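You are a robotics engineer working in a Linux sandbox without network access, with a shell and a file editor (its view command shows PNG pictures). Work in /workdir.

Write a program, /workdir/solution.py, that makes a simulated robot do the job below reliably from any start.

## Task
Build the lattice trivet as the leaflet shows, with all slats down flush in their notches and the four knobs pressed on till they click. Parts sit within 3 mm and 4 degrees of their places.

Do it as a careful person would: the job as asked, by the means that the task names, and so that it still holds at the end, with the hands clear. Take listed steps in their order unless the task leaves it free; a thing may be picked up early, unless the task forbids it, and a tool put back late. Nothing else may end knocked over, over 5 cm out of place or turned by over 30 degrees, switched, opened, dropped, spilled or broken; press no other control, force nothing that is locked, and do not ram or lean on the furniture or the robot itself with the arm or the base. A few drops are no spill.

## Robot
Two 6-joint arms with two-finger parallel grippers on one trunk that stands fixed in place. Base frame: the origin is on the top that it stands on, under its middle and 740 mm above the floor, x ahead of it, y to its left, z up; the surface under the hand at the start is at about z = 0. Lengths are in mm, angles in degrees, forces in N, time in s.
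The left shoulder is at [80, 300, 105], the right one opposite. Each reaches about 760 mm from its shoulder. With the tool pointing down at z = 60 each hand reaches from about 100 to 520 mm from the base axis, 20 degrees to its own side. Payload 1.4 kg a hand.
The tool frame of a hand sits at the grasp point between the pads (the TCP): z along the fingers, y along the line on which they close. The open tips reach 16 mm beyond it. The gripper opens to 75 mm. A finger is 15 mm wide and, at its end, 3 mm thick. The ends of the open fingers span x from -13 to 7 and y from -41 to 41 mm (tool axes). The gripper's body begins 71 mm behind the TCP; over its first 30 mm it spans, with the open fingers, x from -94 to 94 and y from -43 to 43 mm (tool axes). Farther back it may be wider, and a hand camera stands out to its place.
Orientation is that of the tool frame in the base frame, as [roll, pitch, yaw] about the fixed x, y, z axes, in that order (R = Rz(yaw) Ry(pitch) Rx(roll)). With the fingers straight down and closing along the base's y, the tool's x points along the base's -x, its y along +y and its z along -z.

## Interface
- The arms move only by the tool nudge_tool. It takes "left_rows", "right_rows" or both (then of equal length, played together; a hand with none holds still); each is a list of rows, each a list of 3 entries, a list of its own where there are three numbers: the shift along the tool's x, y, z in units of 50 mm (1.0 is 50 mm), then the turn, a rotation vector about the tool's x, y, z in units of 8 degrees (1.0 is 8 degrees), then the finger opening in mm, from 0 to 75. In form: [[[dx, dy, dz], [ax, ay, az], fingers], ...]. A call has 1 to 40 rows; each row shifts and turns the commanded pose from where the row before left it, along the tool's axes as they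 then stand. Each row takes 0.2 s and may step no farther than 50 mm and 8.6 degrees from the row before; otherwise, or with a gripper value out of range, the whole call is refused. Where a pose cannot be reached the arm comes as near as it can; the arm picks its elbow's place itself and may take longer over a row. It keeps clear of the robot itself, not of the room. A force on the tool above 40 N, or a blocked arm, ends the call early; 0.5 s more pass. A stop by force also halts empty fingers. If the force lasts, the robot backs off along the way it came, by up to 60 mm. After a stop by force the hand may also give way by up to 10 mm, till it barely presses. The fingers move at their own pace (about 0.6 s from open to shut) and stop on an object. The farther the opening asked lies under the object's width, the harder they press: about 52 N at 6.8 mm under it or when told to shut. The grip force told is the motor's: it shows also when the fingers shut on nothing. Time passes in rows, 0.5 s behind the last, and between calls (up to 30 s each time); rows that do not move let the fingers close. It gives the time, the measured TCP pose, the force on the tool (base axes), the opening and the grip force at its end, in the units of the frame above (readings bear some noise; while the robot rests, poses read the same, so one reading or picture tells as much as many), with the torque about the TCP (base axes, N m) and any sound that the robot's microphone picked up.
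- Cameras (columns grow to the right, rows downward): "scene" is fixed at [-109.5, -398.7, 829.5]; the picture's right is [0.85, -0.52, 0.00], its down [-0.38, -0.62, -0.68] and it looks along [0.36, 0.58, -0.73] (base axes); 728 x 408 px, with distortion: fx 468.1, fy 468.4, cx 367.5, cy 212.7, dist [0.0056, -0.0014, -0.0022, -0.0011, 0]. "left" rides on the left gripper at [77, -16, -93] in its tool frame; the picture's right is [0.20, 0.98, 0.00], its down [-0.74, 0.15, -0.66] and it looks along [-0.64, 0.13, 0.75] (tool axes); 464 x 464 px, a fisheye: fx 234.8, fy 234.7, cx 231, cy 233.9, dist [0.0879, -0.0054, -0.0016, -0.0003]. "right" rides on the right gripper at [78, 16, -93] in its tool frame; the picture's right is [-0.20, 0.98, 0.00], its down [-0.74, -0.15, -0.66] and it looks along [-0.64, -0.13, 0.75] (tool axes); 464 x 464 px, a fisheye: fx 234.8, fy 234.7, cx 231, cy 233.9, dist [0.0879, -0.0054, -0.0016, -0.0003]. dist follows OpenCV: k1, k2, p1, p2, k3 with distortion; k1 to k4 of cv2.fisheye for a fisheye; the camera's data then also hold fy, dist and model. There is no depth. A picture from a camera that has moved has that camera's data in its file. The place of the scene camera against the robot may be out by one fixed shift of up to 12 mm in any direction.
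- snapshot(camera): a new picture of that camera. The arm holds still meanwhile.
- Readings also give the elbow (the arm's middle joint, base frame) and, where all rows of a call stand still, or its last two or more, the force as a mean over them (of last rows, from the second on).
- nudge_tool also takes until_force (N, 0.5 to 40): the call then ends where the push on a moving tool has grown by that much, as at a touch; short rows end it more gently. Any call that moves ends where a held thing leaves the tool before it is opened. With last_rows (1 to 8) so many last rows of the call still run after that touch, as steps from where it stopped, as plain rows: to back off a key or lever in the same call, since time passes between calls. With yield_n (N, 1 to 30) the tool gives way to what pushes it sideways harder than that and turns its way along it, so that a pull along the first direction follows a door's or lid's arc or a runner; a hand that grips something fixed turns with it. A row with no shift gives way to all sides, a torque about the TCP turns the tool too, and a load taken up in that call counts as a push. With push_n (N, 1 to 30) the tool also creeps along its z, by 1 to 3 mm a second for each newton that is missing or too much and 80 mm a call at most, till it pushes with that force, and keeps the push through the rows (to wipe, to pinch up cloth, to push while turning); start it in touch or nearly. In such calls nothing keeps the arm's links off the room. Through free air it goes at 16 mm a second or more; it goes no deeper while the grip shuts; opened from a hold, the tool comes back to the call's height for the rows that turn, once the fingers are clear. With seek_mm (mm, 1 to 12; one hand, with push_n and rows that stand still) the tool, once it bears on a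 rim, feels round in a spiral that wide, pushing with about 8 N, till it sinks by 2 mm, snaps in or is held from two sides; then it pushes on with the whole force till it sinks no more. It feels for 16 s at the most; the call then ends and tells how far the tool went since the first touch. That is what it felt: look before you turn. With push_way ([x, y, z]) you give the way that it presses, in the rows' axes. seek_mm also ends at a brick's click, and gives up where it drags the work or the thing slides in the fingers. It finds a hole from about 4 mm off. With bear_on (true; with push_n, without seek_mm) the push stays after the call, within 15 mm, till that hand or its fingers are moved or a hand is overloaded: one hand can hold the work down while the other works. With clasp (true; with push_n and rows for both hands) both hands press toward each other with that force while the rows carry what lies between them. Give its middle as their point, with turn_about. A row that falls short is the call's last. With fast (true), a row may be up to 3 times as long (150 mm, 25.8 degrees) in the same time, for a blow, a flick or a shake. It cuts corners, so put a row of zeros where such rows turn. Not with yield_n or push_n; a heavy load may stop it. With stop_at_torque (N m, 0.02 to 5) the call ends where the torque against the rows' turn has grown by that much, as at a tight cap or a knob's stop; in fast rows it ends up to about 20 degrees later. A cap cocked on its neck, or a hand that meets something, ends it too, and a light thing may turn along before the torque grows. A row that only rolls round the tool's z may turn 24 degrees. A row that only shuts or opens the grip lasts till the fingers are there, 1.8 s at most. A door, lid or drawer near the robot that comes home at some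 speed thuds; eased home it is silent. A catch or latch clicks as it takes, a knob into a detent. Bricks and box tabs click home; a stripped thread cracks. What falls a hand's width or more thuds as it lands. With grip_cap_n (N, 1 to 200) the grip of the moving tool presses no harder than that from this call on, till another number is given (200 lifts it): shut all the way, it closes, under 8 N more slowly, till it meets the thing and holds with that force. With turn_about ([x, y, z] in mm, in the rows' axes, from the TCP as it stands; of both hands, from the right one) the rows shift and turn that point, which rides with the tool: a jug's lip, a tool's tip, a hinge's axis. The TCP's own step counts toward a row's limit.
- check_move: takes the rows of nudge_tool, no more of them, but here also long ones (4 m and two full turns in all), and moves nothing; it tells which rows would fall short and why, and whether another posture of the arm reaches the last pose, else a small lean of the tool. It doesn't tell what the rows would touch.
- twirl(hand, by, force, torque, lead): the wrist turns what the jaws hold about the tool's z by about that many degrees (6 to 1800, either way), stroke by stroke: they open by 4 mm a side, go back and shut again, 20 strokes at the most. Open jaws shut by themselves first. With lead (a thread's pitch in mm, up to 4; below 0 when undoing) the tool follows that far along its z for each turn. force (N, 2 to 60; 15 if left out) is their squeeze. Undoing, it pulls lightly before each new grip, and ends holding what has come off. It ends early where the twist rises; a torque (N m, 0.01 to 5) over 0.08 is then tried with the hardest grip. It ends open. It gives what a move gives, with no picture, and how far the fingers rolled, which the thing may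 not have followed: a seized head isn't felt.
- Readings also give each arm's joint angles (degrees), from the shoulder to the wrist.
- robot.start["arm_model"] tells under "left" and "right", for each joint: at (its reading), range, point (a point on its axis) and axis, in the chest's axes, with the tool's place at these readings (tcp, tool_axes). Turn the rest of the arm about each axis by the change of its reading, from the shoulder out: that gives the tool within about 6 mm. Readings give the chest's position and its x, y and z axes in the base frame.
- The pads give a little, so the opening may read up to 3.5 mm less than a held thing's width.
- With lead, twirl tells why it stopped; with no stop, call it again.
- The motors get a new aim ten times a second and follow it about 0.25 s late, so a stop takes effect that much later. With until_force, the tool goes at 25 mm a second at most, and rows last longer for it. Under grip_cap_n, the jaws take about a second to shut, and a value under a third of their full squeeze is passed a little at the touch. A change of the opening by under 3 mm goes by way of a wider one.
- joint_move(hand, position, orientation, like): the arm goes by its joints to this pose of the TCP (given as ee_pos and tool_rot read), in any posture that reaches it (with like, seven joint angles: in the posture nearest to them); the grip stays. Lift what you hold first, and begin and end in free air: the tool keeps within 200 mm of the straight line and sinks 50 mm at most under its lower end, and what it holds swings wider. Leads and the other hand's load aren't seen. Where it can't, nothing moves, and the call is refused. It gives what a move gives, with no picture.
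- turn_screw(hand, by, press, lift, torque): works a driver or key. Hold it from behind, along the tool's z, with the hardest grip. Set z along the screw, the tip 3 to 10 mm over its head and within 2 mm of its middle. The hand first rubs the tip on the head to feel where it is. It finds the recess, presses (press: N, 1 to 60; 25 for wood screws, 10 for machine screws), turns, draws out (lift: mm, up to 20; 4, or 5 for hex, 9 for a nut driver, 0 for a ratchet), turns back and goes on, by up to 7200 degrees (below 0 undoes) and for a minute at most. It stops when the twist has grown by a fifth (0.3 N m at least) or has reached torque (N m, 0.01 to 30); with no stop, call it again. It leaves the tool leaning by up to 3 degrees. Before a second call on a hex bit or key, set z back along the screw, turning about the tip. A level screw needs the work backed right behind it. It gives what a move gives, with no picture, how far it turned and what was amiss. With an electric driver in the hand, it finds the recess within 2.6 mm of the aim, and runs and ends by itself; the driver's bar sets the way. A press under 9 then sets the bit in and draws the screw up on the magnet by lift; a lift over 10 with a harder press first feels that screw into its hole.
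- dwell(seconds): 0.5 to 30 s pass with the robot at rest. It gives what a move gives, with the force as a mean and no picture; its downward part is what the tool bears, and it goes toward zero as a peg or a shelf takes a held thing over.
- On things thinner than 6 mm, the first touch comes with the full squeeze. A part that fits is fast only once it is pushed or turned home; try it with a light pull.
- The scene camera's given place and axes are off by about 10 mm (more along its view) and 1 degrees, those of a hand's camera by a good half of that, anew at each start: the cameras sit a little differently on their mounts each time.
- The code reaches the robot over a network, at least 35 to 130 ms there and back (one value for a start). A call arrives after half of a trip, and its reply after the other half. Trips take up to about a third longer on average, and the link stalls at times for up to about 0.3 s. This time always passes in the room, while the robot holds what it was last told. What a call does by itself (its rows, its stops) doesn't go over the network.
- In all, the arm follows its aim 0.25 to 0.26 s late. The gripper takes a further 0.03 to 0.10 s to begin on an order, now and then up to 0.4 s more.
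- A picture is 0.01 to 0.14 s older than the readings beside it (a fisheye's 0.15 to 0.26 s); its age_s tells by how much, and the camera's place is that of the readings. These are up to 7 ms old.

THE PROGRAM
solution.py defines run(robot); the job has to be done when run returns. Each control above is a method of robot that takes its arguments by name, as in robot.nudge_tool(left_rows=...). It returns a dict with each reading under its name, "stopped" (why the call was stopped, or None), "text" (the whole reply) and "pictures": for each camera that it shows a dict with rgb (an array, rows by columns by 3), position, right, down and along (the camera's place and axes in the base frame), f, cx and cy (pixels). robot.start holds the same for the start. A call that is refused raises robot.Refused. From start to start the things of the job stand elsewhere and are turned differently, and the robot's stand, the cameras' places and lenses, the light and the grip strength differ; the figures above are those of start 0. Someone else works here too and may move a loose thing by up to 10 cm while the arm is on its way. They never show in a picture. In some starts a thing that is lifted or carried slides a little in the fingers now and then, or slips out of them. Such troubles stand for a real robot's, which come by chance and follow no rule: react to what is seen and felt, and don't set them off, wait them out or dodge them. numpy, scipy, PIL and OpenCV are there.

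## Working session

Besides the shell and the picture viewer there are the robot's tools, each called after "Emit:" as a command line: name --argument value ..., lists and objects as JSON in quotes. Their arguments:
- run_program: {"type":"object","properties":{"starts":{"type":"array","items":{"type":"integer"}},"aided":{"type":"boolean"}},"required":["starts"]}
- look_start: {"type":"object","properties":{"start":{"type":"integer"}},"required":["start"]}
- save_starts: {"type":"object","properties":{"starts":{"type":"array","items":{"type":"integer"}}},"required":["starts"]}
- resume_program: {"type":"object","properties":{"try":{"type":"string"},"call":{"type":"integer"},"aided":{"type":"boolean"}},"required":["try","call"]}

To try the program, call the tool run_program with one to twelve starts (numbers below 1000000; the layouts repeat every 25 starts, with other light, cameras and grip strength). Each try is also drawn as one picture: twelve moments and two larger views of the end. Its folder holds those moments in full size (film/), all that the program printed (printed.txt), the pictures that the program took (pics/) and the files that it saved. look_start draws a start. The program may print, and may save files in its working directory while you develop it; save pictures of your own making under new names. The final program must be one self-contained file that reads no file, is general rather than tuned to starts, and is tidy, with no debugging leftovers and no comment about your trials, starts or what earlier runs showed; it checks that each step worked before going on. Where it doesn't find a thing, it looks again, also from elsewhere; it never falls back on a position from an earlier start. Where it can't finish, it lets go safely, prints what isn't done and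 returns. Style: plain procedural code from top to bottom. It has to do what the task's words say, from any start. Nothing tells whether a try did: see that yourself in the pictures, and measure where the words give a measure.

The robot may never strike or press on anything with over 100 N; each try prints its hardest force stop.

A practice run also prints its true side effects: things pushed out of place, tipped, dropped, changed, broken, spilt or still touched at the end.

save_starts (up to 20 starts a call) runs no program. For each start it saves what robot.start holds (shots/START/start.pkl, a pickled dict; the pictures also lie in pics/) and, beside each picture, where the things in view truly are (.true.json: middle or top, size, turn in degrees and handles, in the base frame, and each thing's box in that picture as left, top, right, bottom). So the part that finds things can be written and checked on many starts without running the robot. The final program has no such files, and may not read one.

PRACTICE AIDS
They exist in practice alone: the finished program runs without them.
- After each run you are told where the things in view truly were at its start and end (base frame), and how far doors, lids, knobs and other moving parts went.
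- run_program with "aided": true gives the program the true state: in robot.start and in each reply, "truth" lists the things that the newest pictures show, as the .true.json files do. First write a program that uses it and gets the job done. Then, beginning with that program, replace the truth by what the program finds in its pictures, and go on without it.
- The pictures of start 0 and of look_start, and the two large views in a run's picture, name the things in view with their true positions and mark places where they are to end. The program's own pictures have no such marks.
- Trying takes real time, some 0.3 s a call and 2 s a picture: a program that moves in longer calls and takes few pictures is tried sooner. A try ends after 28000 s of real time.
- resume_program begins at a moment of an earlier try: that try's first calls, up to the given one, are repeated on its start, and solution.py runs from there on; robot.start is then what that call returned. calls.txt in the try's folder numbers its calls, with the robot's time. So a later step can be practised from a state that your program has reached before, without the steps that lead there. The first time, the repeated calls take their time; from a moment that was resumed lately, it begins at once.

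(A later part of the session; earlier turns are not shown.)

```bash
cd /workdir; cat dev/p7_steps.py
```

```text
# ---------------------------------------------------------------- looking round

def snapshot(arm):
    reply = arm['robot'].snapshot(camera=arm['name'])
    listen(arm, reply)
    return make_view(reply['pictures'][arm['name']], arm)


def without_load(view):
    """The view with the held part blanked out."""
    load, mask = view['arm']['load'], view['open'].copy()
    if load:
        half = LENGTH[load['kind']] / 2 + 2
        side = max(SLAT_WIDTH / 2, (half - 2) * (load['kind'] == 'knob')) + 1
        corners = grid(np.linspace(-half, half, 26), [-side, side], [-1, SLAT_HEIGHT + 2])
        pixels = project(view, apply(inv(view['arm']['camera']) @ load['pose'], corners)).round().astype(np.int32)
        for first in range(0, len(pixels) - 4, 4):
            cv2.fillConvexPoly(mask, cv2.convexHull(pixels[first:first + 8]), 0)
    return dict(view, open=mask, classes=view['classes'] * mask[..., None])


def look(cell, arm):
    """A new picture from a hand, which also brings the map and the list of parts up to date."""
    view = snapshot(arm)
    add_to_map(cell, without_load(view))
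    list_parts(cell)
    return view


def fold(cell, arm):
    if abs(arm['goal'] - FOLDED).max() > 8:
        travel(cell, arm, tool_pose(arm, FOLDED))


def tour(cell, arm):
    """Pictures from all round an arm's base, each time from other places."""
    stops = {'left': [(100, 0), (70, 0), (50, -80), (40, 0), (10, 0), (-20, 0), (-30, 80), (-45, 0), (-70, 0)],
             'right': [(10, 0), (33, 0), (50, -20), (68, 0), (62, 45)]}[arm['name']]
    fold(cell, other_arm(cell, arm))
    turn, farther, lean = [(0, 0, 0), (-14, 75, 14), (7, -40, 0)][arm['tours'] % 3]
    arm['tours'] += 1
    arm['opening'], views = 75, []
    for azimuth, roll in stops:
        T = polar_pose(arm, azimuth + turn, (260 if roll else 285) + farther, 150, roll, lean)
        q, spare = solve(arm, T)
        if spare > 0 and clearance(arm, q, 75, tall_boxes(cell, arm)).min() > 18:
            with suppress(Trouble):
                travel(cell, arm, T)
                views.append(snapshot(arm))
    return views


def survey(cell, arm):
    """Maps what is round an arm and learns how its joints err; the first time also where its camera sits."""
    views, leading = tour(cell, arm), arm is cell['left']
    if len(views) < 3:
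        raise Lost('the %s hand cannot look round' % arm['name'])
    if not arm['known']:
        camera, share = camera_on_hand(arm, views)
        if share < .6:
            raise Lost('the %s camera does not show its fingers' % arm['name'])
        arm['camera'] = camera
        for view in views:
            develop(view)
    if leading:
        redraw_map(cell, views, .001)
        cell['frame'] = calibrate(cell, arm, views, find_frame(cell), 20)
        cell['leaflet'] = find_leaflet(views)
    else:
        calibrate(cell, arm, views, cell['frame'], 6)
    redraw_map(cell, views, .001 if leading else .03)
    arm['known'], cell['duds'] = True, []
    list_parts(cell)


def frame_near(cell, view, guess):
    """The frame's pose as a view shows it, which is also noted; None if it is not near the guess."""
    changes = grid(*[np.arange(-9, 10, 1.5)] * 2, [-2, 2], [0], [0], np.arange(-3, 4))
    T, hits, share = locate(view, outline_of(trivet_shape(cell), spacing=3), inv(view['pose']) @ guess, changes, [4, 4, 3, 1, 1, 2])
    if hits < 100 or share < .45:
        return None
    T = view['pose'] @ T
    cell['frame'] = level(*T[:2, 3], yaw_of(T))
    return T


def see_frame(cell, view):
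    """The frame's pose as a view shows it, even if it has been moved."""
    view = without_load(view)
    T = frame_near(cell, view, cell['frame'])
    if T is None:
        sketch = dict(cell, map=0 * cell['map'], weight=0 * cell['weight'])
        add_to_map(sketch, view)
        T = frame_near(cell, view, find_frame(sketch, 40, 120))
    if T is None:
        raise Lost('the frame is not where it was')
    return T


def see_load(view):
    """The held part's pose; also notes how it sits in the fingers, in which it may have slid.

    How high a knob sits does not show: that is found by touch.
    """
    arm = view['arm']
    load = arm['load']
    if load['kind'] == 'knob':
        slides, spread = grid(np.arange(-12, 12.5, .5), [-.7, 0, .7], [0], [0], [0], [0]), [1.5, .4, .01, .001, .001, .001]
    else:
        pad = pose(apply(inv(load['pose']), [[0, 0, 9]])[0])
        slides = grid(np.arange(-10.5, 11, 1.5), [0], np.arange(-13.5, 7, 1.5), [0], np.arange(-22, 23, 2), [0])
        slides, spread = gap(pad @ pose(slides[:, :3], slides[:, 3:]) @ inv(pad)), [2, .7, 2, .4, 1.5, .6]
    T = inv(arm['camera']) @ between_pads(load['kind'], load['pose'])
    T, hits, share = locate(view, part_outline(load['kind'], load['roll']), T, slides, spread)
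    if hits < 8 or share < .3:
        raise Trouble('the part is not in the fingers as it should be')
    load['pose'] = arm['camera'] @ T
    return view['pose'] @ T


# ---------------------------------------------------------------- taking and putting down

def holding(arm):
    """Whether the fingers are as far apart as their load is thick."""
    load = arm['load']
    if not load:
        return False
    thickness = 2 * KNOB_AXES[0] if load['kind'] == 'knob' else SLAT_HEIGHT if load['roll'] % 180 else SLAT_WIDTH
    return -4.5 < arm['width'] - thickness < 1.5


def rise(cell, arm):
    """Straight up, till the fingertips or the load are at the carrying height."""
    T = tool_pose(arm, arm['goal'])
    height = CARRY_HEIGHT - (T @ (arm['load']['pose'] if arm['load'] else pose([0, 0, TIP + 4])))[2, 3]
    if height > 5:
        move(arm, [raised(T, min(22, height / 2)), eased(arm, raised(T, height))], 10, slack=30)


def right_load(arm):
    """Looks at a lifted slat and, if it has slid in the fingers, turns the hand so that it hangs level and high again."""
    T = see_load(snapshot(arm))
    if apply(T, SHAPES[arm['load']['kind']]['edges'])[..., 2].min() < CARRY_HEIGHT - 12:
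        move(arm, [over(arm, level(*T[:2, 3], yaw_of(T)), inv(arm['load']['pose']))], 10, slack=30)


def feel_table(arm, T, grip):
    """A knob's pose at the true height of the table, which the open fingertips touch on either side of it."""
    def tips(tool):
        return apply(tool, [[FINGER_FRONT, 0, TIP], [FINGER_BACK[0], 0, TIP]])[:, 2].min()

    move(arm, [raised(T, 20) @ grip], 10)
    move(arm, [raised(T @ grip, -8 - tips(T @ grip))], 4, False)
    return raised(T, tips(arm['pose']) - .2 - T[2, 3])


def take(cell, plan):
    """Closes in on the loose part under the hand and lifts it."""
    arm, kind, roll, grip = plan['arm'], plan['part']['kind'], plan['part']['roll'], plan['grip']
    upright = grip[2, 2] < -.9
    T = feel_table(arm, plan['pose'], grip) if kind == 'knob' and upright else raised(plan['pose'], plan['part']['height'])
    move(arm, [raised(T, 26) @ grip])
    part = measure(snapshot(arm), kind, T, 3, {roll, -roll % 360})
    if part is None or norm(gap(part['pose'], plan['pose'])[:2]) > 20:
        raise Trouble('the %s part has gone' % kind)
    pick_up(cell, plan, part)


def pick_up(cell, plan, part):
    arm, kind, grip, T = plan['arm'], part['kind'], plan['grip'], part['pose']
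    move(arm, [raised(T, 22) @ grip, T @ grip], 6)
    for _ in range(2):
        if kind == 'knob' and norm(gap(arm['pose'], T @ grip)[:3] * [.6, .6, 1]) > 1.5:
            run_up(arm, T @ grip)
    before = arm['pose']
    set_fingers(arm, 0)
    arm['load'] = dict(part, pose=between_pads(kind, inv(before) @ T))
    if not holding(arm):
        raise Trouble('the fingers closed to %.1f mm' % arm['width'])
    cell['parts'] = [other for other in cell['parts'] if other is not plan['part']]
    paint(cell, kind, T, False)
    rise(cell, arm)
    if kind != 'knob' and holding(arm):
        with suppress(Trouble):
            right_load(arm)


def let_go(cell, arm):
    arm['load'] = None
    if arm['opening'] == 0:
        set_fingers(arm, np.clip(arm['width'] + 17, GAPE['long'], 75))
    rise(cell, arm)


def put_down(cell, arm, place):
    """Lays the held part on the table, where the left hand can take it well for its place."""
    for _ in range(4):
        T = plan_put_down(cell, arm, arm['load'], place)
        if T is None:
            raise Trouble('there is no free spot on the table')
        grip = inv(arm['load']['pose'])
        if norm(gap(over(arm, T, grip), arm['pose'])[:3]) < 12:
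            break
        travel(cell, arm, over(arm, T, grip), T @ grip)
        with suppress(Trouble):
            see_load(look(cell, arm))
    move(arm, [over(arm, T, grip), raised(T, 26) @ grip, raised(T, 10) @ grip], 10)
    move(arm, [raised(T, -4.5) @ grip], 3, False)
    paint(cell, arm['load']['kind'], T, True)
    let_go(cell, arm)
    list_parts(cell)


def hand_over(cell, giver):
    """The other hand takes a slat that was lying on its side or its back, so that it can be put down upright."""
    taker, load = other_arm(cell, giver), giver['load']
    gives, takes, held = plan_hand_over(cell, giver)
    travel(cell, giver, gives)
    takes = giver['pose'] @ inv(gives) @ takes
    taker['opening'] = 50
    try:
        travel(cell, taker, takes @ DRAWN_BACK, takes)
        move(taker, [takes], 6)
        set_fingers(taker, 0)
        if not holding(dict(taker, load=dict(load, roll=0))):
            raise Trouble('the other hand did not get hold of the slat')
        giver['load'], taker['load'] = None, dict(load, roll=0, pose=held)
    finally:
        empty = taker if giver['load'] else giver
        set_fingers(empty, 50)
        move(empty, [tool_pose(empty, empty['goal']) @ DRAWN_BACK], slack=30)
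        fold(cell, empty)
    return taker


def look_closely(cell, arm, part):
    """Measures a listed part from above and lists it at its true pose, or strikes it off if it is not there."""
    view, kind = look(cell, arm), part['kind']
    if norm(gap(part['pose'], cell['frame'])[:2]) < FRAME_LENGTH:
        frame_near(cell, view, cell['frame'])

    def same(other, T):
        return other['kind'] == kind and overlap(kind, other['pose'], T)

    for guess in [other for other in cell['parts'] if same(other, part['pose'])] + [part]:
        seen = measure(view, kind, guess['pose'], 6, [0, 90, 180, 270] if kind in cell['fallen'] else [0])
        if seen:
            T = seen['pose']
            seen.update({'pose': level(*T[:2, 3], yaw_of(T)), 'height': T[2, 3], 'seen by': arm['name']})
            cell['parts'] = [other for other in cell['parts'] if not same(other, T)] + [seen]
            return
        cell['duds'].append(guess['pose'])
    list_parts(cell)


def fetch(cell, kind, place):
    """Gets a part of this kind into the left hand, held so that it can go to its place."""
    for _ in range(14):
        plan = plan_fetch(cell, kind, place)
        arm, fallen = plan['arm'], plan['part']['roll'] != 0
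        if not cell['right']['known'] and (arm is cell['right'] or fallen):
            survey(cell, cell['right'])
            continue
        fold(cell, other_arm(cell, arm))
        above = over(arm, plan['pose'], plan['grip'])
        way = gap(above, arm['pose'])
        if plan['part'].get('seen by') != arm['name'] or norm(way[:3]) > 30 or norm(way[3:]) > 20:
            arm['opening'] = GAPE[kind]
            travel(cell, arm, above, plan['pose'] @ plan['grip'])
            look_closely(cell, arm, plan['part'])
            continue
        take(cell, plan)
        if plan['final']:
            return
        put_down(cell, hand_over(cell, arm) if fallen else arm, place)
    raise Trouble('no %s part could be taken' % kind)


# ---------------------------------------------------------------- fitting

ALONG_SLACK = {'long': 4, 'pale': 1.5, 'red': 1.5, 'knob': 1}


def see_both(cell, place):
    """The held part's place in the frame, and how far off that the part is, in the place's axes.

    A slat that is sunk into the frame shows badly, so it is taken to sit in the fingers as before.
    """
    arm = cell['left']
    view = snapshot(arm)
    target = see_frame(cell, view) @ place
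    miss = gap(inv(target) @ view['pose'] @ inv(arm['camera']) @ arm['load']['pose'])
    if arm['load']['kind'] == 'knob' or miss[2] > 6:
        miss = gap(inv(target) @ see_load(view))
    return target, miss


def at_ends(kind, miss):
    """How far a part is off its place at the worse of its ends: across and upwards."""
    lever = np.radians(LENGTH[kind] / 2) * (kind != 'knob')
    return abs(miss[1]) + lever * abs(miss[5]), miss[2] + lever * abs(miss[4])


def bring(arm, target, shifts, pace=3):
    """Moves the held part through these shifts from its place, where it may touch."""
    return move(arm, target @ pose(shifts) @ inv(arm['load']['pose']), pace, False)


def offset_from(arm, target):
    """How far the held part is off its place, by the arm's readings."""
    return (inv(target) @ arm['pose'] @ arm['load']['pose'])[:3, 3]


def carry_over(cell, place):
    """Carries the held part to over its place, and gives that place turned as suits the hand."""
    arm = cell['left']
    grip = inv(arm['load']['pose'])
    (cost,), (T,) = holds(cell, arm, arm['load']['kind'], cell['frame'] @ place, grip[None], low_boxes(cell, [], 1, False))
    if cost == np.inf:
        raise Trouble('the part cannot reach its place as it is held')
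    travel(cell, arm, over(arm, T, grip), T @ grip)
    anchor(arm)
    return inv(cell['frame']) @ T


def line_up(cell, place, rim):
    """Holds the part a little over the rim of its place till it is in line with it."""
    arm = cell['left']
    kind = arm['load']['kind']
    for tries in range(10):
        target, miss = see_both(cell, place)
        slack = .7 + .08 * tries
        if rim + 1.5 < miss[2] < rim + 9 and at_ends(kind, miss)[0] < slack and abs(miss[0]) < slack * ALONG_SLACK[kind]:
            return target
        if norm(miss[:2]) > 35:
            raise Trouble('the frame has been moved')
        run_up(arm, target @ pose([0, 0, rim + 5]) @ inv(arm['load']['pose']))
    raise Trouble('the %s part cannot be lined up' % kind)


def slide_into_line(cell, place, target, miss):
    """Slides a long slat along its notches till its ends are even with the frame, so that the short ones will fit."""
    aim, frame = 0, cell['frame']
    for tries in range(8):
        dragged = norm(gap(cell['frame'], frame)[:2]) > 4
        if dragged or abs(miss[0]) < .5 + .05 * tries:
            return
        aim -= .5 * miss[0] * (tries > 0)
        bring(cell['left'], target, [[aim - 7, 0, 4], [aim, 0, .5]], 2.2)
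        target, miss = see_both(cell, place)


def feel_for_notches(arm, target):
    """Slides a short slat that rests on the long ones to and fro, ever farther, till it drops."""
    rest = offset_from(arm, target)[2]
    for along in (-3, 3, -6, 6, -1):
        bring(arm, target, [[along, 0, rest - 10]], 1.5)
        if offset_from(arm, target)[2] < rest - 3.5:
            break
    bring(arm, target, [offset_from(arm, target) * [1, 0, 1] - [0, 0, 1]])


def fit_slat(cell, place):
    """Lowers the held slat into its notches, deep enough to be let go."""
    arm = cell['left']
    kind = arm['load']['kind']
    for _ in range(4):
        target = line_up(cell, place, SLAT_HEIGHT)
        bring(arm, target, [[0, 0, SLAT_HEIGHT - 8]])
        if offset_from(arm, target)[2] < SLAT_HEIGHT - 3.5:
            bring(arm, target, [[0, 0, -3]])
        target, miss = see_both(cell, place)
        if at_ends(kind, miss)[1] < SLAT_HEIGHT - 5:
            if kind == 'long':
                slide_into_line(cell, place, target, miss)
            elif miss[2] > 6:
                feel_for_notches(arm, target)
            return
        move(arm, [raised(arm['pose'], SLAT_HEIGHT + 9 - 2 * miss[2] + at_ends(kind, miss)[1])], 5, False)
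    raise Trouble('the %s slat does not go into its notches' % kind)


def press_knob(cell, place, target):
    """Lowers the held knob and, if it meets its pin well, presses ever harder till it clicks.

    A knob that rests on top of the pin tells how high it sits in the fingers.
    """
    arm = cell['left']
    bring(arm, target, [[0, 0, 0]], 2)
    target, miss = see_both(cell, place)
    if miss[2] < PIN_HEIGHT - 3 or (miss[2] < PIN_HEIGHT + 1.5 and norm(miss[:2]) < 2.3):
        for depth in (10, 20, 32):
            if not arm['clicked']:
                bring(arm, target, [[0, 0, -depth]])
            if offset_from(arm, target)[2] > PIN_HEIGHT - 3:
                break
    if not arm['clicked'] and miss[2] > PIN_HEIGHT - 2:
        arm['load']['pose'] = arm['load']['pose'] @ pose([0, 0, PIN_HEIGHT - miss[2]])


def fit_knob(cell, place):
    """Sets the held knob on its pin. It is fast once it has clicked, or if a light pull does not take it off again."""
    arm = cell['left']
    for _ in range(3):
        target = line_up(cell, place, PIN_HEIGHT)
        arm['clicked'] = False
        with suppress(Trouble):
            press_knob(cell, place, target)
        with suppress(Trouble):
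            bring(arm, target, [[0, 0, offset_from(arm, target)[2] - 1]])
        if arm['clicked']:
            return
        bring(arm, target, [[0, 0, PIN_HEIGHT + 8]])
        if see_both(cell, place)[1][2] < 4:
            bring(arm, target, [[0, 0, 0]])
            return
    raise Trouble('the knob does not go onto its pin')


def see_placed(cell, view, kind, place):
    """The pose of the slat that sits at a place and how far it is off that, or None if none sits there."""
    target = see_frame(cell, view) @ place
    outline = part_outline(kind, cover=placed(trivet_shape(cell), inv(place).round()))
    changes = grid(np.arange(-4, 5), [0], np.arange(0, 15, 2), [0], np.arange(-4, 5), [0])
    T, _, share = locate(view, outline, inv(view['pose']) @ target, changes, [2, .3, 1, .3, .5, .15])
    if share < .4 or colour_share(view, kind, T)[0] < .2:
        return None
    return view['pose'] @ T, gap(inv(target) @ view['pose'] @ T)


def inspect(cell, kind, place):
    """Whether a slat sits right at its place, which shows best from aside. One that sits badly is taken out again."""
    arm = cell['left']
    grips, costs = final_grips(cell, kind, place)
    plan = best_grip(cell, arm, {'kind': kind, 'pose': cell['frame'] @ place}, grips, costs)
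    sides = raised(plan['pose'], 45) @ plan['grip'] @ pose([[0, -45, 0], [0, 70, 0]])
    q, spare = solve(arm, sides)
    room = np.minimum(4 * spare, clearance(arm, q, GAPE[kind], tall_boxes(cell, arm)).min(-1))
    arm['opening'] = GAPE[kind]
    travel(cell, arm, sides[np.argmax(room.clip(None, 20))])
    seen = see_placed(cell, snapshot(arm), kind, place)
    if seen is None:
        return False
    T, miss = seen
    if at_ends(kind, miss)[1] < 2.5 and (kind != 'long' or abs(miss[0]) < 1.1):
        return True
    plan = best_grip(cell, arm, {'kind': kind, 'pose': T}, grips, costs)
    travel(cell, arm, over(arm, plan['pose'], plan['grip']))
    pick_up(cell, plan, {'kind': kind, 'pose': plan['pose'], 'roll': 0})
    return False
```

```bash
cd /workdir; cat dev/p8_run.py; cat dev/dbg.py; cat dev/x_all.py; cat dev/build.py; cat /tmp/t56.py
```

```text
# ---------------------------------------------------------------- the job

JOBS = ([('long', level(0, y, 0, SEAT_HEIGHT)) for y in LONG_SLOTS]
        + [('pale', level(x, 0, 90, SEAT_HEIGHT)) for x in SHORT_SLOTS[::2]]
        + [('red', level(x, 0, 90, SEAT_HEIGHT)) for x in SHORT_SLOTS[1::2]]
        + [('knob', level(x, y, 0, RAIL_HEIGHT)) for x, y in PINS])
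ATTEMPTS = 10


def set_up(robot):
    """Finds the leaflet in the first pictures and draws both hands away from it."""
    cell = {'left': make_arm(robot, 'left'), 'right': make_arm(robot, 'right'), 'frame': np.eye(4),
            'parts': [], 'built': [], 'duds': [], 'fallen': set(),
            'map': np.zeros(MAP.shape[:2] + (len(COLOURS),), np.float32), 'weight': np.zeros(MAP.shape[:2] + (1,))}
    cell['leaflet'] = find_leaflet([make_view(picture, cell.get(name)) for name, picture in robot.start['pictures'].items()])
    for arm in (cell['right'], cell['left']):
        tcp = arm['pose'][:3, 3]
        azimuth = bearing(arm, tcp)
        near = polar_pose(arm, azimuth, min(distance(arm, tcp), 260), max(tcp[2], 150), wrap(yaw_of(arm['pose']) + 180 - azimuth))
        with suppress(Trouble):
            follow(arm, swing(arm, arm['goal'], solve(arm, near)[0]))
    return cell


def free_hands(cell, place):
    """Lifts the hands clear and lays down what they hold."""
    for arm in (cell['left'], cell['right']):
        if arm['load'] and not holding(arm):
            cell['fallen'].add(arm['load']['kind'])
            arm['load'] = None
        if arm['load']:
            rise(cell, arm)
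            put_down(cell, arm, place)
        elif arm['opening'] == 0 or arm['pose'][2, 3] < 120:
            let_go(cell, arm)
            look(cell, arm)


def build(cell, kind, place):
    """Brings one part to its place and checks it there. Tells whether that worked."""
    arm, left_there, trouble = cell['left'], False, None
    for _ in range(ATTEMPTS):
        try:
            if trouble:
                left_there &= not holding(arm)
                free_hands(cell, place)
            if isinstance(trouble, Lost) or not arm['known']:
                survey(cell, arm)
                if not left_there and kind not in [part['kind'] for part in cell['parts']]:
                    survey(cell, cell['right'])
            trouble = None
            if not left_there:
                if not arm['load']:
                    fetch(cell, kind, place)
                turned = carry_over(cell, place)
                left_there = kind != 'knob'
                (fit_knob if kind == 'knob' else fit_slat)(cell, turned)
                left_there = True
                let_go(cell, arm)
            if kind == 'knob' or inspect(cell, kind, place):
                cell['built'].append((kind, place))
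                arm['unlucky'] = []
                return True
            left_there = False
        except (Trouble, arm['robot'].Refused) as error:
            trouble = error
            print('%s part: %s' % (kind, trouble))
            for hand in (arm, cell['right']):
                hand['unlucky'], hand['sent to'] = hand['unlucky'] + hand['sent to'], []
    return False


def withdraw(cell, arm):
    """Folds an arm away. What it still holds is set down right where it is."""
    if arm['load']:
        T = tool_pose(arm, arm['goal'])
        part = T @ arm['load']['pose']
        over_frame = (abs((inv(cell['frame']) @ part)[:2, 3]) < [FRAME_LENGTH / 2, FRAME_WIDTH / 2]).all()
        with suppress(Trouble):
            move(arm, [raised(T, RAIL_HEIGHT * over_frame - part[2, 3])], 5, False, 30)
        let_go(cell, arm)
    fold(cell, arm)


def run(robot):
    cell = set_up(robot)
    for kind, place in JOBS:
        if not build(cell, kind, place):
            break
    with suppress(Trouble, robot.Refused):
        free_hands(cell, place)
    for arm in (cell['left'], cell['right']):
        with suppress(Trouble, robot.Refused):
            withdraw(cell, arm)
    left = [kind for kind, _ in JOBS[len(cell['built']):]]
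    print('Not done: ' + ', '.join('%d %s' % (left.count(kind), kind) for kind in COUNT if kind in left) if left else 'The trivet is built.')


# ================================================================ practice only
import pickle, traceback, time, copy, builtins
np.set_printoptions(precision=2, suppress=True, linewidth=200)
LOG, DBG = [], {'clock': 0, 'n': 0, 'calls': 0, 'cell': None, 'pics': 0}
TXT = open('log.txt', 'w')


def print(*a):
    builtins.print('%4.0f c%d' % (DBG['clock'], DBG['calls']), *a, file=TXT, flush=True)


def note(tag, **kw):
    LOG.append((tag, copy.deepcopy(kw)))


def save_log():
    pickle.dump(LOG, open('log.pkl', 'wb'))


def slim(view):
    return {k: view[k] for k in ('pose', 'dist', 'model', 'f', 'fy', 'cx', 'cy', 'opening', 'id', 'read q') if k in view}


def state(cell):
    return {k: ({a: b for a, b in v.items() if a != 'robot'} if k in ('left', 'right') else v) for k, v in cell.items() if k not in ('map', 'weight')}


class Spy:
    def __init__(self, robot):
        self.robot, self.start, self.Refused = robot, robot.start, robot.Refused

    def __getattr__(self, name):
        def call(**kw):
            DBG['calls'] += 1
            if DBG['clock'] > DBG.get('limit', 1500): raise RuntimeError('time is up')
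            r = getattr(self.robot, name)(**kw)
            DBG['clock'] = r.get('clock', DBG['clock'])
            DBG['last'] = r
            if name == 'snapshot':
                p = r['pictures'][kw['camera']]
                p['id'] = DBG['pics'] = DBG['calls']
                cv2.imwrite('v%04d.png' % p['id'], p['rgb'][..., ::-1])
                if r.get('truth'): note('truth', id=p['id'], things=r['truth'])
            if name == 'check_move' and 'short' in r['text'] and not DBG.get('quiet'): print('   check:', r['text'][-200:])
            keys = set(r) - DBG.setdefault('keys', set(self.start))
            if keys: print('   KEYS', {k: str(r[k])[:80] for k in keys}); DBG['keys'] |= keys
            if r.get('stopped'): print('   STOP', r['stopped'])
            extra = [l for l in r['text'].split('\n') if any(w in l.lower() for w in ('sound', 'click', 'thud', 'heard', 'short', 'left the', 'seek', 'sank', 'slip', 'microphone'))]
            if extra and name != 'check_move': print('   TEXT', extra)
            return r
        return call


def traced(name, after):
    f = globals().get(name)
    if f is None: return

    def g(*a, **k):
        t = time.process_time()
        try:
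            r = f(*a, **k)
        except Trouble as e:
            print(name, 'TROUBLE', e)
            raise
        DBG['cpu'] = time.process_time() - t
        after(r, *a, **k)
        return r
    globals()[name] = g


def place_text(T):
    return '(%.0f,%.0f,%.0f)' % (*T[:2, 3], yaw_of(T))


def grip_text(g):
    return 'x%d/l%d' % (round((g @ [-2.5, 0, 9, 1])[0]), round(gap(inv(DOWN) @ g)[4]))


def _follow(r, arm, path, free=True):
    print('   move', len(path), 'z%.0f' % tool_pose(arm, arm['goal'])[2, 3], 'miss', gap(arm['pose'], tool_pose(arm, arm['goal'])), 'F', r[arm['name'] + '_contact_force'], 'w', arm['width'])
    note('move', id=DBG['calls'], arm=arm['name'], path=np.array(path), q=arm['q'], lag=arm['lag'], free=free)


def _fit(r, view, outline, T, spread, reaches=None):
    if 'id' in view:
        pts = outline(inv(r[0])[:3, 3])[0]
        note('fit', view=slim(view), T0=T, T=r[0], hits=r[1], share=r[2], pts=pts.astype(np.float16))
        print('      fit v%d n%d hits %d share %.2f' % (view['id'], len(pts), r[1], r[2]), gap(inv(T) @ r[0]))


def _state(r, cell, *a, **k):
    DBG['cell'] = cell
    note('state', id=DBG['calls'], cell=state(cell), map=(cell['map'] * 255).astype(np.uint8) if DBG.get('maps') else None)


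def _list(r, cell):
    DBG['cell'] = cell
    print('   parts', ' '.join('%s%s%.2f' % (p['kind'][0], place_text(p['pose']), p['match']) for p in cell['parts']), 'cpu %.1f' % DBG['cpu'])
    im = (cell['map'] @ np.array([[60, 90, 60], [255, 255, 255], [0, 255, 255], [0, 128, 255], [255, 0, 0], [0, 0, 255]], np.float32)).astype(np.uint8)
    for p in cell['parts']:
        a, b = [tuple(int(v) for v in np.round((x[:2] - MAP[0, 0, :2]) / CELL)[::-1]) for x in apply(p['pose'], [[-LENGTH[p['kind']] / 2, 0, 0], [LENGTH[p['kind']] / 2, 0, 0]])]
        cv2.line(im, a, b, (255, 0, 255), 1)
    cv2.imwrite('m%04d.png' % DBG['calls'], im[::-1, ::-1])


traced('follow', _follow)
traced('fit_outline', _fit)
traced('list_parts', _list)
traced('survey', lambda r, cell, arm: (print('KNOWN', arm['name'], arm['errors'], 'cam', gap(arm['camera'], arm['given camera']), 'frame', place_text(cell['frame']), 'leaflet', place_text(cell['leaflet']), 'cpu %.1f' % DBG['cpu']), _state(r, cell)))
traced('plan_fetch', lambda p, cell, kind, place: print('PLAN', kind, p['arm']['name'], place_text(p['pose']), grip_text(p['grip']), 'cost %.0f' % p['cost'], p['final'], 'cpu %.1f' % DBG['cpu']))
traced('take', lambda *a: None)
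traced('feel_table', lambda r, arm, T, grip: print('  TABLE %.1f' % r[2, 3], 'at', place_text(r)))
traced('press_knob', lambda r, cell, place, target: print('  PRESSED', cell['left']['clicked']))
traced('pick_up', lambda r, cell, plan, T: (print('TAKEN', plan['part']['kind'], plan['arm']['width'], gap(plan['arm']['load']['pose'], inv(plan['grip']))), _state(r, cell)))
traced('colour_share', lambda r, view, kind, T: print('      colour', kind, '%.2f seen %.2f' % r))
traced('see_both', lambda r, cell, place, *a, **k: (print('  MISS', r[1], 'frame', place_text(cell['frame']), 'load', gap(inv(cell['left']['load']['pose']), DOWN)), _state(r, cell)))
traced('see_placed', lambda r, cell, view, kind, place: (print('PLACED', kind, r and r[1]), _state(r, cell)))
traced('offset_from', lambda r, arm, target: print('  HEIGHT', r))
traced('right_load', lambda r, arm: print('  HANGS', gap(inv(arm['load']['pose']), DOWN)))
traced('put_down', lambda r, cell, arm, place: print('PUT'))
traced('build', lambda r, cell, kind, place: (print('BUILT' if r else 'FAILED', kind), _state(r, cell), save_log()))
traced('travel', lambda *a, **k: None)
_run = run


def run(robot):
    note('start', s=robot.start)
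    try:
        (main if 'main' in globals() else _run)(Spy(robot))
    except Exception:
        print(traceback.format_exc())
    finally:
        print('END cpu %.0f' % time.process_time())
        save_log()
DBG['limit'] = 1700
import sys,glob
parts=[open(f).read().strip('\n') for f in sorted(glob.glob('dev/p[0-9]_*.py'))]
if len(sys.argv)>1:
    parts+=[open('dev/dbg.py').read()]+[open('dev/'+f).read() for f in sys.argv[1:]]
open('solution.py','w').write('\n\n\n'.join(parts)+'\n')
exec(open('dev/env.py').read())
LAY=pickle.load(open('dev/lay.pkl','rb')); rg=np.random.default_rng(int(sys.argv[1]))
for n in rg.permutation(25)[:12]:
    class R: start=pickle.load(open('shots/%d/start.pkl'%n,'rb'))
    L=LAY[n]; cell={'left':make_arm(R,'left'),'right':make_arm(R,'right'),'frame':L['frame'],'leaflet':L['leaflet'],'parts':[],'built':[]}
    for a in('left','right'): cell[a]['goal']=FOLDED
    kind=rg.choice(['long','red']); roll=rg.choice([90,180,270]); name=rg.choice(['left','right']); g,c=grips_for(kind,False); i=np.argmin(c-abs(g[:,0,3])*.5*(rg.random()<.7)+rg.normal(0,6,len(c)))
    giver=cell[name]; giver['load']={'kind':kind,'roll':roll,'pose':between_pads(kind,inv(g[i]))}; t=time.time()
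    try:
        a,b,h=plan_hand_over(cell,giver); qa,sa=solve(giver,a); qb,sb=solve(other_arm(cell,giver),b)
        print(n,kind,roll,name,g[i][0,3].round(),'give',a[:3,3].round(),a[:3,2].round(1),'take',b[:3,3].round(),b[:3,2].round(1),'spare %.0f %.0f'%(sa,sb),qa.round(),qb.round(),'%.1fs'%(time.time()-t))
    except Trouble as e: print(n,kind,roll,name,g[i][0,3].round(),e)
```

```bash
cd /workdir; cat dev/p3_see.py
```

```text
# ---------------------------------------------------------------- shapes

def notched_bar(length, width, height, notches, floor):
    """Edges and solid boxes (low corner, high corner) of a bar along x whose notches open upwards."""
    half, lip = NOTCH_WIDTH / 2, height - CHAMFER
    outline = [(-length / 2, 0), (-length / 2, height)]
    for x in notches:
        outline += [(x - half - CHAMFER, height), (x - half, lip), (x - half, floor),
                    (x + half, floor), (x + half, lip), (x + half + CHAMFER, height)]
    outline += [(length / 2, height), (length / 2, 0)]
    edges = []
    for (x0, z0), (x1, z1) in zip(outline, outline[1:] + outline[:1]):
        edges += [[[x0, y, z0], [x1, y, z1]] for y in (-width / 2, width / 2)]
        edges += [[[x0, -width / 2, z0], [x0, width / 2, z0]]] * (z0 != lip)
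    teeth = zip([-length / 2, *(notches + half)], [*(notches - half), length / 2])
    boxes = [[[a, -width / 2, 0], [b, width / 2, height]] for a, b in teeth]
    return {'edges': np.array(edges), 'boxes': np.array(boxes + [[[-length / 2, -width / 2, 0], [length / 2, width / 2, floor]]])}


def placed(shape, T):
    """The shape at pose T, which turns it by right angles only."""
    return {'edges': apply(T, shape['edges']), 'boxes': np.sort(apply(T, shape['boxes']), axis=1)}


def joined(shapes):
    return {key: np.concatenate([shape[key] for shape in shapes]) for key in ('edges', 'boxes')}


def lying(roll):
    """Where a slat that has fallen over by this roll truly is, from the pose that it would have standing there."""
    middle = (SLAT_WIDTH if roll % 180 else SLAT_HEIGHT) / 2
    return (pose([0, 0, middle], [roll, 0, 0]) @ pose([0, 0, -SLAT_HEIGHT / 2])).round()


def frame_shape():
    side = notched_bar(FRAME_LENGTH, RAIL_WIDTH, RAIL_HEIGHT, SHORT_SLOTS, SEAT_HEIGHT)
    end = notched_bar(FRAME_WIDTH - 2 * RAIL_WIDTH, RAIL_WIDTH, RAIL_HEIGHT, LONG_SLOTS, SEAT_HEIGHT)
    return joined([placed(side, level(0, y, 0)) for y in (SIDE_RAIL, -SIDE_RAIL)]
                  + [placed(end, level(x, 0, 90)) for x in (END_RAIL, -END_RAIL)])


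def finger_lines(opening, side):
    """The front outer edge and the back inner edge of a finger, in the tool's axes."""
    front = np.column_stack([0 * FINGER_Z + FINGER_FRONT, side * (opening / 2 + FINGER_THICKNESS), FINGER_Z])
    return front, np.column_stack([FINGER_BACK, 0 * FINGER_Z + side * opening / 2, FINGER_Z])


def finger_shape(opening):
    lines = [line for side in (-1, 1) for line in finger_lines(opening, side)]
    edges = [[a, b] for line in lines for a, b in zip(line[:4], line[1:5])]
    return {'edges': np.array(edges), 'boxes': np.zeros((0, 2, 3))}


FRAME = frame_shape()
SHORT_SLAT = placed(notched_bar(LENGTH['pale'], SLAT_WIDTH, SLAT_HEIGHT, LONG_SLOTS, SLAT_HEIGHT / 2),
                    pose([0, 0, SLAT_HEIGHT], [180, 0, 0]))
SHAPES = {'long': notched_bar(LENGTH['long'], SLAT_WIDTH, SLAT_HEIGHT, SHORT_SLOTS, SLAT_HEIGHT / 2),
          'pale': SHORT_SLAT, 'red': SHORT_SLAT}


def edge_points(edges, spacing):
    """Points along the edges, with the direction of the edge at each."""
    points, ways = [], []
    for a, b in edges:
        length = norm(b - a)
        count = int((length - 2) / spacing) + 1 if length > 3 else 0
        points += [a + (b - a) * (1 + (i + .5) / count * (length - 2)) / length for i in range(count)]
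        ways += [(b - a) / length] * count
    return np.array(points), np.array(ways)


def hidden(points, eye, boxes):
    sight = (eye - points + 1e-9)[:, None]
    a, b = (boxes[:, 0] + .15 - points[:, None]) / sight, (boxes[:, 1] - .15 - points[:, None]) / sight
    enter, leave = np.minimum(a, b).max(2), np.maximum(a, b).min(2)
    return ((leave > enter) & (leave > 0) & (enter < 1)).any(1)


# ---------------------------------------------------------------- pictures

# log(red / green) and log(blue / green) against those of the table, and the spread of the first
COLOURS = {'table': (0, 0, .07), 'knob': (.08, .25, .07), 'pale': (.23, -.1, .06),
           'frame': (.41, -.27, .08), 'long': (.37, .07, .08), 'red': (.82, -.02, .16)}
CHANNEL = {name: i for i, name in enumerate(COLOURS)}


def project(view, points):
    """Pixels of points given in the camera's axes."""
    k = view['dist']
    if view['model'] == 'fisheye':
        radius = norm(points[..., :2], axis=-1, keepdims=True) + 1e-9
        angle = np.minimum(np.arctan2(radius, points[..., 2:]), 1.6)
        flat = points[..., :2] / radius * angle * np.polyval([*k[3::-1], 1], angle ** 2)
    else:
        flat = points[..., :2] / np.maximum(points[..., 2:], 1)
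        square = np.minimum((flat ** 2).sum(-1, keepdims=True), 2)
        tangential = np.array([k[3], k[2]])
        flat = flat * (np.polyval([k[4], k[1], k[0], 1], square) + 2 * flat @ tangential[:, None]) + square * tangential
    return flat * [view['f'], view['fy']] + [view['cx'], view['cy']]


def look_up(image, pixels):
    flat = pixels.reshape(-1, 2).astype(np.float32)
    rows = np.resize(flat, (len(flat) // 1024 + 1, 1024, 2))
    values = cv2.remap(image, rows, None, cv2.INTER_LINEAR, borderValue=0).reshape((-1,) + image.shape[2:])
    return values[:len(flat)].reshape(pixels.shape[:-1] + image.shape[2:])


def blurred(image, sigma):
    return cv2.GaussianBlur(image.astype(np.float32), (0, 0), sigma)


def open_pixels(view, camera=None, opening=0):
    """1 where a picture shows the room, 0 at its rim and where it shows the camera's own hand."""
    mask = np.zeros(view['rgb'].shape[:2], np.uint8)
    mask[3:-3, 3:-3] = 1
    if camera is not None:
        rows, columns = np.indices(mask.shape)
        mask[np.hypot(columns - view['cx'], rows - view['cy']) > 1.1 * view['f']] = 0
        body = [[FINGER_FRONT, y * way, z] for z, way in ((-46, 1), (-250, -1)) for y in range(-90, 91, 10)]
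        outlines = [np.round(project(view, apply(inv(camera), body))).astype(np.int32)]
        for side in (-1, 1):
            corners = np.vstack([*finger_lines(opening, side), [[FINGER_FRONT, side * opening / 2, TIP]]])
            outlines.append(cv2.convexHull(np.round(project(view, apply(inv(camera), corners))).astype(np.int32)))
        for outline in outlines:
            cv2.fillPoly(mask, [outline], 0)
            cv2.polylines(mask, [outline], True, 0, 5)
    return mask.astype(np.float32)


def colour_classes(view):
    """For each pixel, how well it matches each of COLOURS, and how much brighter it is than the table.

    Glare bleaches a pale slat or a knob to the table's hue, but it stays brighter than what lies on both sides of it.
    """
    light = np.log(blurred(view['rgb'], .6) + 4)
    hue = light[..., ::2] - light[..., 1:2]
    table = (view['open'] > 0) & (hue[..., 0] < .2) & (hue[..., 1] < -.1) & (light[..., 1] > 3.5)
    if table.sum() < 200:
        return np.zeros(hue.shape[:2] + (len(COLOURS),), np.float32), light[..., 1] * 0
    table &= hue[..., 1] < np.percentile(hue[table][:, 1], 15) + .1
    hue = hue - np.median(hue[table], 0)
    misses = [(((hue - middle) / [across, .1]) ** 2).sum(-1) / 2 for *middle, across in COLOURS.values()]
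    match = np.exp(-np.stack(misses, -1)) * view['open'][..., None]
    bright = light[..., 1] - np.median(light[..., 1][table])
    ridge = cv2.morphologyEx(light[..., 2], cv2.MORPH_TOPHAT, np.ones((33, 33)))
    red = view['rgb'][..., 0]
    bleached = (ridge > .1) & ((bright > .2) & ((hue[..., 0] > .08) | (red > 215)) | (red > 248))
    classes = match / (match.sum(-1, keepdims=True) + .02)
    classes[bleached] += classes[bleached, :1] * [-1, 1, 1, 0, 0, 0]
    return classes.astype(np.float32), bright


def pixels_and_normals(view, T, points, ways):
    pixels = project(view, apply(T, points))
    along = project(view, apply(T, points + ways)) - pixels
    length = norm(along, axis=-1, keepdims=True) + 1e-9
    return pixels, along[..., ::-1] * [-1, 1] / length, length[..., 0]


def nearest_edges(image, pixels, normals, reach):
    """How far along each normal the best colour edge lies, and how strong it is."""
    offsets = np.arange(-reach - 1, reach + 1.01, .5)
    profile = look_up(image, pixels[:, None] + normals[:, None] * offsets[:, None])
    slope = norm(profile[:, 2:] - profile[:, :-2], axis=2)
    before, here, after = slope[:, :-2], slope[:, 1:-1], slope[:, 2:]
    offsets = offsets[2:-2]
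    peaks = here * (here >= before) * (here >= after)
    best = np.arange(len(pixels)), np.argmax(peaks * np.exp(-(offsets / reach) ** 2), 1)
    fine = (before[best] - after[best]) / (before[best] - 2 * here[best] + after[best] - 1e-9)
    return offsets[best[1]] + np.clip(fine, -2, 2) / 4, peaks[best]


def crowded(pixels, normals):
    """Which points of an outline have another edge running so close by that the picture can't tell the two apart."""
    away, near = KDTree(pixels).query(pixels, 8)
    across, alike = (abs((vectors * normals[:, None]).sum(-1)) for vectors in (pixels[near] - pixels[:, None], normals[near]))
    return ((away < 7) & (across > np.maximum(.5, away / 4)) & (across < 4) & (alike > .9)).any(1)


def fit_outline(view, outline, T, spread, reaches=(4, 3, 2, 1.5, 1.5)):
    """Draws an outline onto the picture's edges, starting at pose T in the camera's axes.

    outline(eye) gives the points that are in sight and their directions. spread tells how far the pose may be off
    along and about its own axes. Returns the pose and how many points, and which share of them, lie on an edge.
    """
    image, change = blurred(view['rgb'], .6), np.zeros(6)
    for reach in reaches:
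        now = T @ pose(change[:3], change[3:])
        points, ways = outline(inv(now)[:3, 3])
        pixels, normals, length = pixels_and_normals(view, now, points, ways)
        usable = (look_up(view['open'], pixels) > .99) & (length > .2)
        if usable.sum() < 8:
            return now, 0, 0
        points, pixels, normals = points[usable], pixels[usable], normals[usable]
        offsets, strength = nearest_edges(image, pixels, normals, reach)
        weights = np.clip((strength - 4) / 16, 0, 1) * np.where(crowded(pixels, normals), .02, 1)
        probes = change + np.eye(6) * .01
        moved = project(view, apply(T @ pose(probes[:, :3], probes[:, 3:]), points))
        J, step = ((moved - pixels) * normals).sum(-1).T / .01, np.zeros(6)
        prior = np.diag(1 / np.square(spread))
        for _ in range(6):
            trust = weights / (1 + ((J @ step - offsets) / (reach / 4)) ** 2)
            step = np.linalg.solve((J.T * trust) @ J + prior, (J.T * trust) @ offsets - prior @ change)
        change = change + step
    hits = (abs(J @ step - offsets) < .7) & (strength > 5.6)
    return T @ pose(change[:3], change[3:]), hits.sum(), hits.mean()


def outline_of(shape, cover=None, spacing=2):
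    """The outline of a shape for fit_outline; cover is a further shape that hides parts of it."""
    points, ways = edge_points(shape['edges'], spacing)
    boxes = joined([shape, cover])['boxes'] if cover else shape['boxes']

    @cache
    def in_sight(*eye):
        seen = ~hidden(points, np.array(eye), boxes)
        return points[seen], ways[seen]
    return lambda eye: in_sight(*np.round(eye / 2) * 2)


def knob_outline(eye):
    """The outline of a knob for fit_outline: that of an ellipsoid whose foot is cut off."""
    sight = (eye - KNOB_MIDDLE) / KNOB_AXES
    ahead, sine = sight / norm(sight), min(1 / norm(sight), .9)
    across = np.cross(ahead, [0, 1, 0]) / norm(np.cross(ahead, [0, 1, 0]))
    angles = np.linspace(0, 2 * np.pi, 72, endpoint=False)[:, None]
    spokes = np.cos(angles) * across + np.sin(angles) * np.cross(ahead, across)
    points = KNOB_MIDDLE + KNOB_AXES * (spokes * np.sqrt(1 - sine ** 2) + ahead * sine)
    ways, there = np.cross(ahead, spokes) * KNOB_AXES, points[:, 2] > .5
    return points[there], ways[there] / norm(ways[there], axis=1, keepdims=True)


def part_outline(kind, roll=0, cover=None):
    return knob_outline if kind == 'knob' else outline_of(placed(SHAPES[kind], lying(roll)), cover)


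def best_on_edges(view, outline, poses):
    """The one of these poses at which an outline lies best on the picture's edges."""
    points, ways = outline(inv(poses).mean(0)[:3, 3])
    shown = np.flatnonzero(look_up(view['open'], project(view, apply(poses.mean(0), points))) > .99)
    some = np.random.default_rng(0).permutation(shown)[:160]
    pixels, normals, _ = pixels_and_normals(view, poses, points[some], ways[some])
    image = blurred(np.log(view['rgb'] + 8.), 1)
    steps = norm(look_up(image, pixels + 1.5 * normals) - look_up(image, pixels - 1.5 * normals), axis=-1)
    return poses[np.argmax((np.sqrt(steps) * look_up(view['open'], pixels)).sum(1))]


def locate(view, outline, T, changes, spread):
    """fit_outline from T, or from one of these changes to it if that does clearly better."""
    other = best_on_edges(view, outline, T @ pose(changes[:, :3], changes[:, 3:]))
    first, second = fit_outline(view, outline, T, spread), fit_outline(view, outline, other, spread)
    return second if second[1] > 1.04 * first[1] else first


def search(score, spread, rounds=15, count=300):
    """The six numbers that score best, found by drawing ever closer around the best of each round."""
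    random = np.random.default_rng(0)
    mean, cover = np.zeros(6), np.diag(np.square(spread, dtype=float))
    for done in range(rounds):
        draws = random.multivariate_normal(mean, cover, count)
        best = draws[np.argsort(-score(draws, done / rounds))[:count // 10]]
        cover = .7 * (best - mean).T @ (best - mean) / len(best) + .3 * cover
        mean = best.mean(0)
    return mean


def camera_on_hand(arm, views):
    """Where the hand's camera truly sits, from the open fingers, which stay put while the room goes by."""
    view = dict(views[0], rgb=np.mean([view['rgb'] for view in views], 0))
    view['open'] = open_pixels(view)
    outline = outline_of(finger_shape(75), spacing=1)
    shifts = grid(np.arange(-20, 21, 1.3), np.arange(-13, 14, 1.3), np.arange(-22, 21, 2))
    T = best_on_edges(view, outline_of(finger_shape(75), spacing=4), inv(arm['given camera']) @ pose(shifts))
    T, _, share = fit_outline(view, outline, T, [5, 5, 5, .6, .6, .6], (3, 2, 2, 1.5, 1.5))
    return inv(T), share
```

```bash
cd /workdir; cat dev/env.py; wc -l dev/fake.py; grep -n "traced\|def " dev/fake.py | head -60
```

```text
import sys,glob,json,pickle,time; sys.path.insert(0,'dev')
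for f in sorted(glob.glob('dev/p[0-9]_*.py')): exec(compile(open(f).read(),f,'exec'),globals())
from mont import mont
np.set_printoptions(precision=2, suppress=True, linewidth=200)
def draw(view,uv,scale=2,col=(0,255,255),im=None):
    if im is None: im=cv2.resize(np.ascontiguousarray(view['rgb'][...,::-1]).astype(np.uint8),None,fx=scale,fy=scale,interpolation=cv2.INTER_CUBIC)
    for u,v in np.reshape(uv,(-1,2)):
        x,y=int(round((u+.5)*scale-.5)),int(round((v+.5)*scale-.5))
        if 0<=x<im.shape[1] and 0<=y<im.shape[0]: im[y,x]=col; im[y,min(x+1,im.shape[1]-1)]=col
    return im
def truth(n):
    th={}
    for k in (n%25,n%25+25):
        for f in glob.glob('shots/%d/pics/*.true.json'%k):
            for t in json.load(open(f))['things']: th[(t['name'],tuple(t['centre']))]=t
    for d in glob.glob('runs/011_start*'):
        if int(d.split('start')[1])%25==n%25:
            for tag,e in pickle.load(open(d+'/log.pkl','rb'))[:9]:
                for t in (e.get('truth') or []): th[(t['name'],tuple(t['centre']))]=t
    return list(th.values())
145 dev/fake.py
15:    def __init__(s):
24:    def true(s,a,q): return tool_pose(a,q+joint_errors(a,q))
25:    def reply(s,stopped=None):
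31:    def check_move(s,**k): return {'text':'fine'}
32:    def joint_move(s,hand,position,orientation,like):
34:    def place_of(s,p,T):
43:    def support(s,p,T):
58:    def row(s,a,row):
93:    def drop(s,a):
99:    def nudge_tool(s,left_rows=None,right_rows=None):
105:    def snapshot(s,camera):
108:        def window(T,lo,hi):
110:        def put(w,t,hit,N,col,held):
112:        def boxes(T,bs,col,held=False):
134:def _true_err(kind,T,view):
138:traced('measure',lambda r,view,kind,*a: r is not None and print('  TRUE measure',_true_err(kind,r,view)))
139:traced('see_load',lambda r,view: print('  TRUE load',_true_err(view['arm']['load']['kind'],r,view)))
140:traced('see_placed',lambda r,cell,view,kind,place: r is not None and print('  TRUE placed',_true_err(kind,r[0],view)))
141:traced('survey',lambda r,cell,arm: print('  TRUE errors',R.arms[arm['name']]['errors'],'camera err',gap(arm['camera'],R.arms[arm['name']]['camera']),'frame err',gap(cell['frame'],R.frame)))
```

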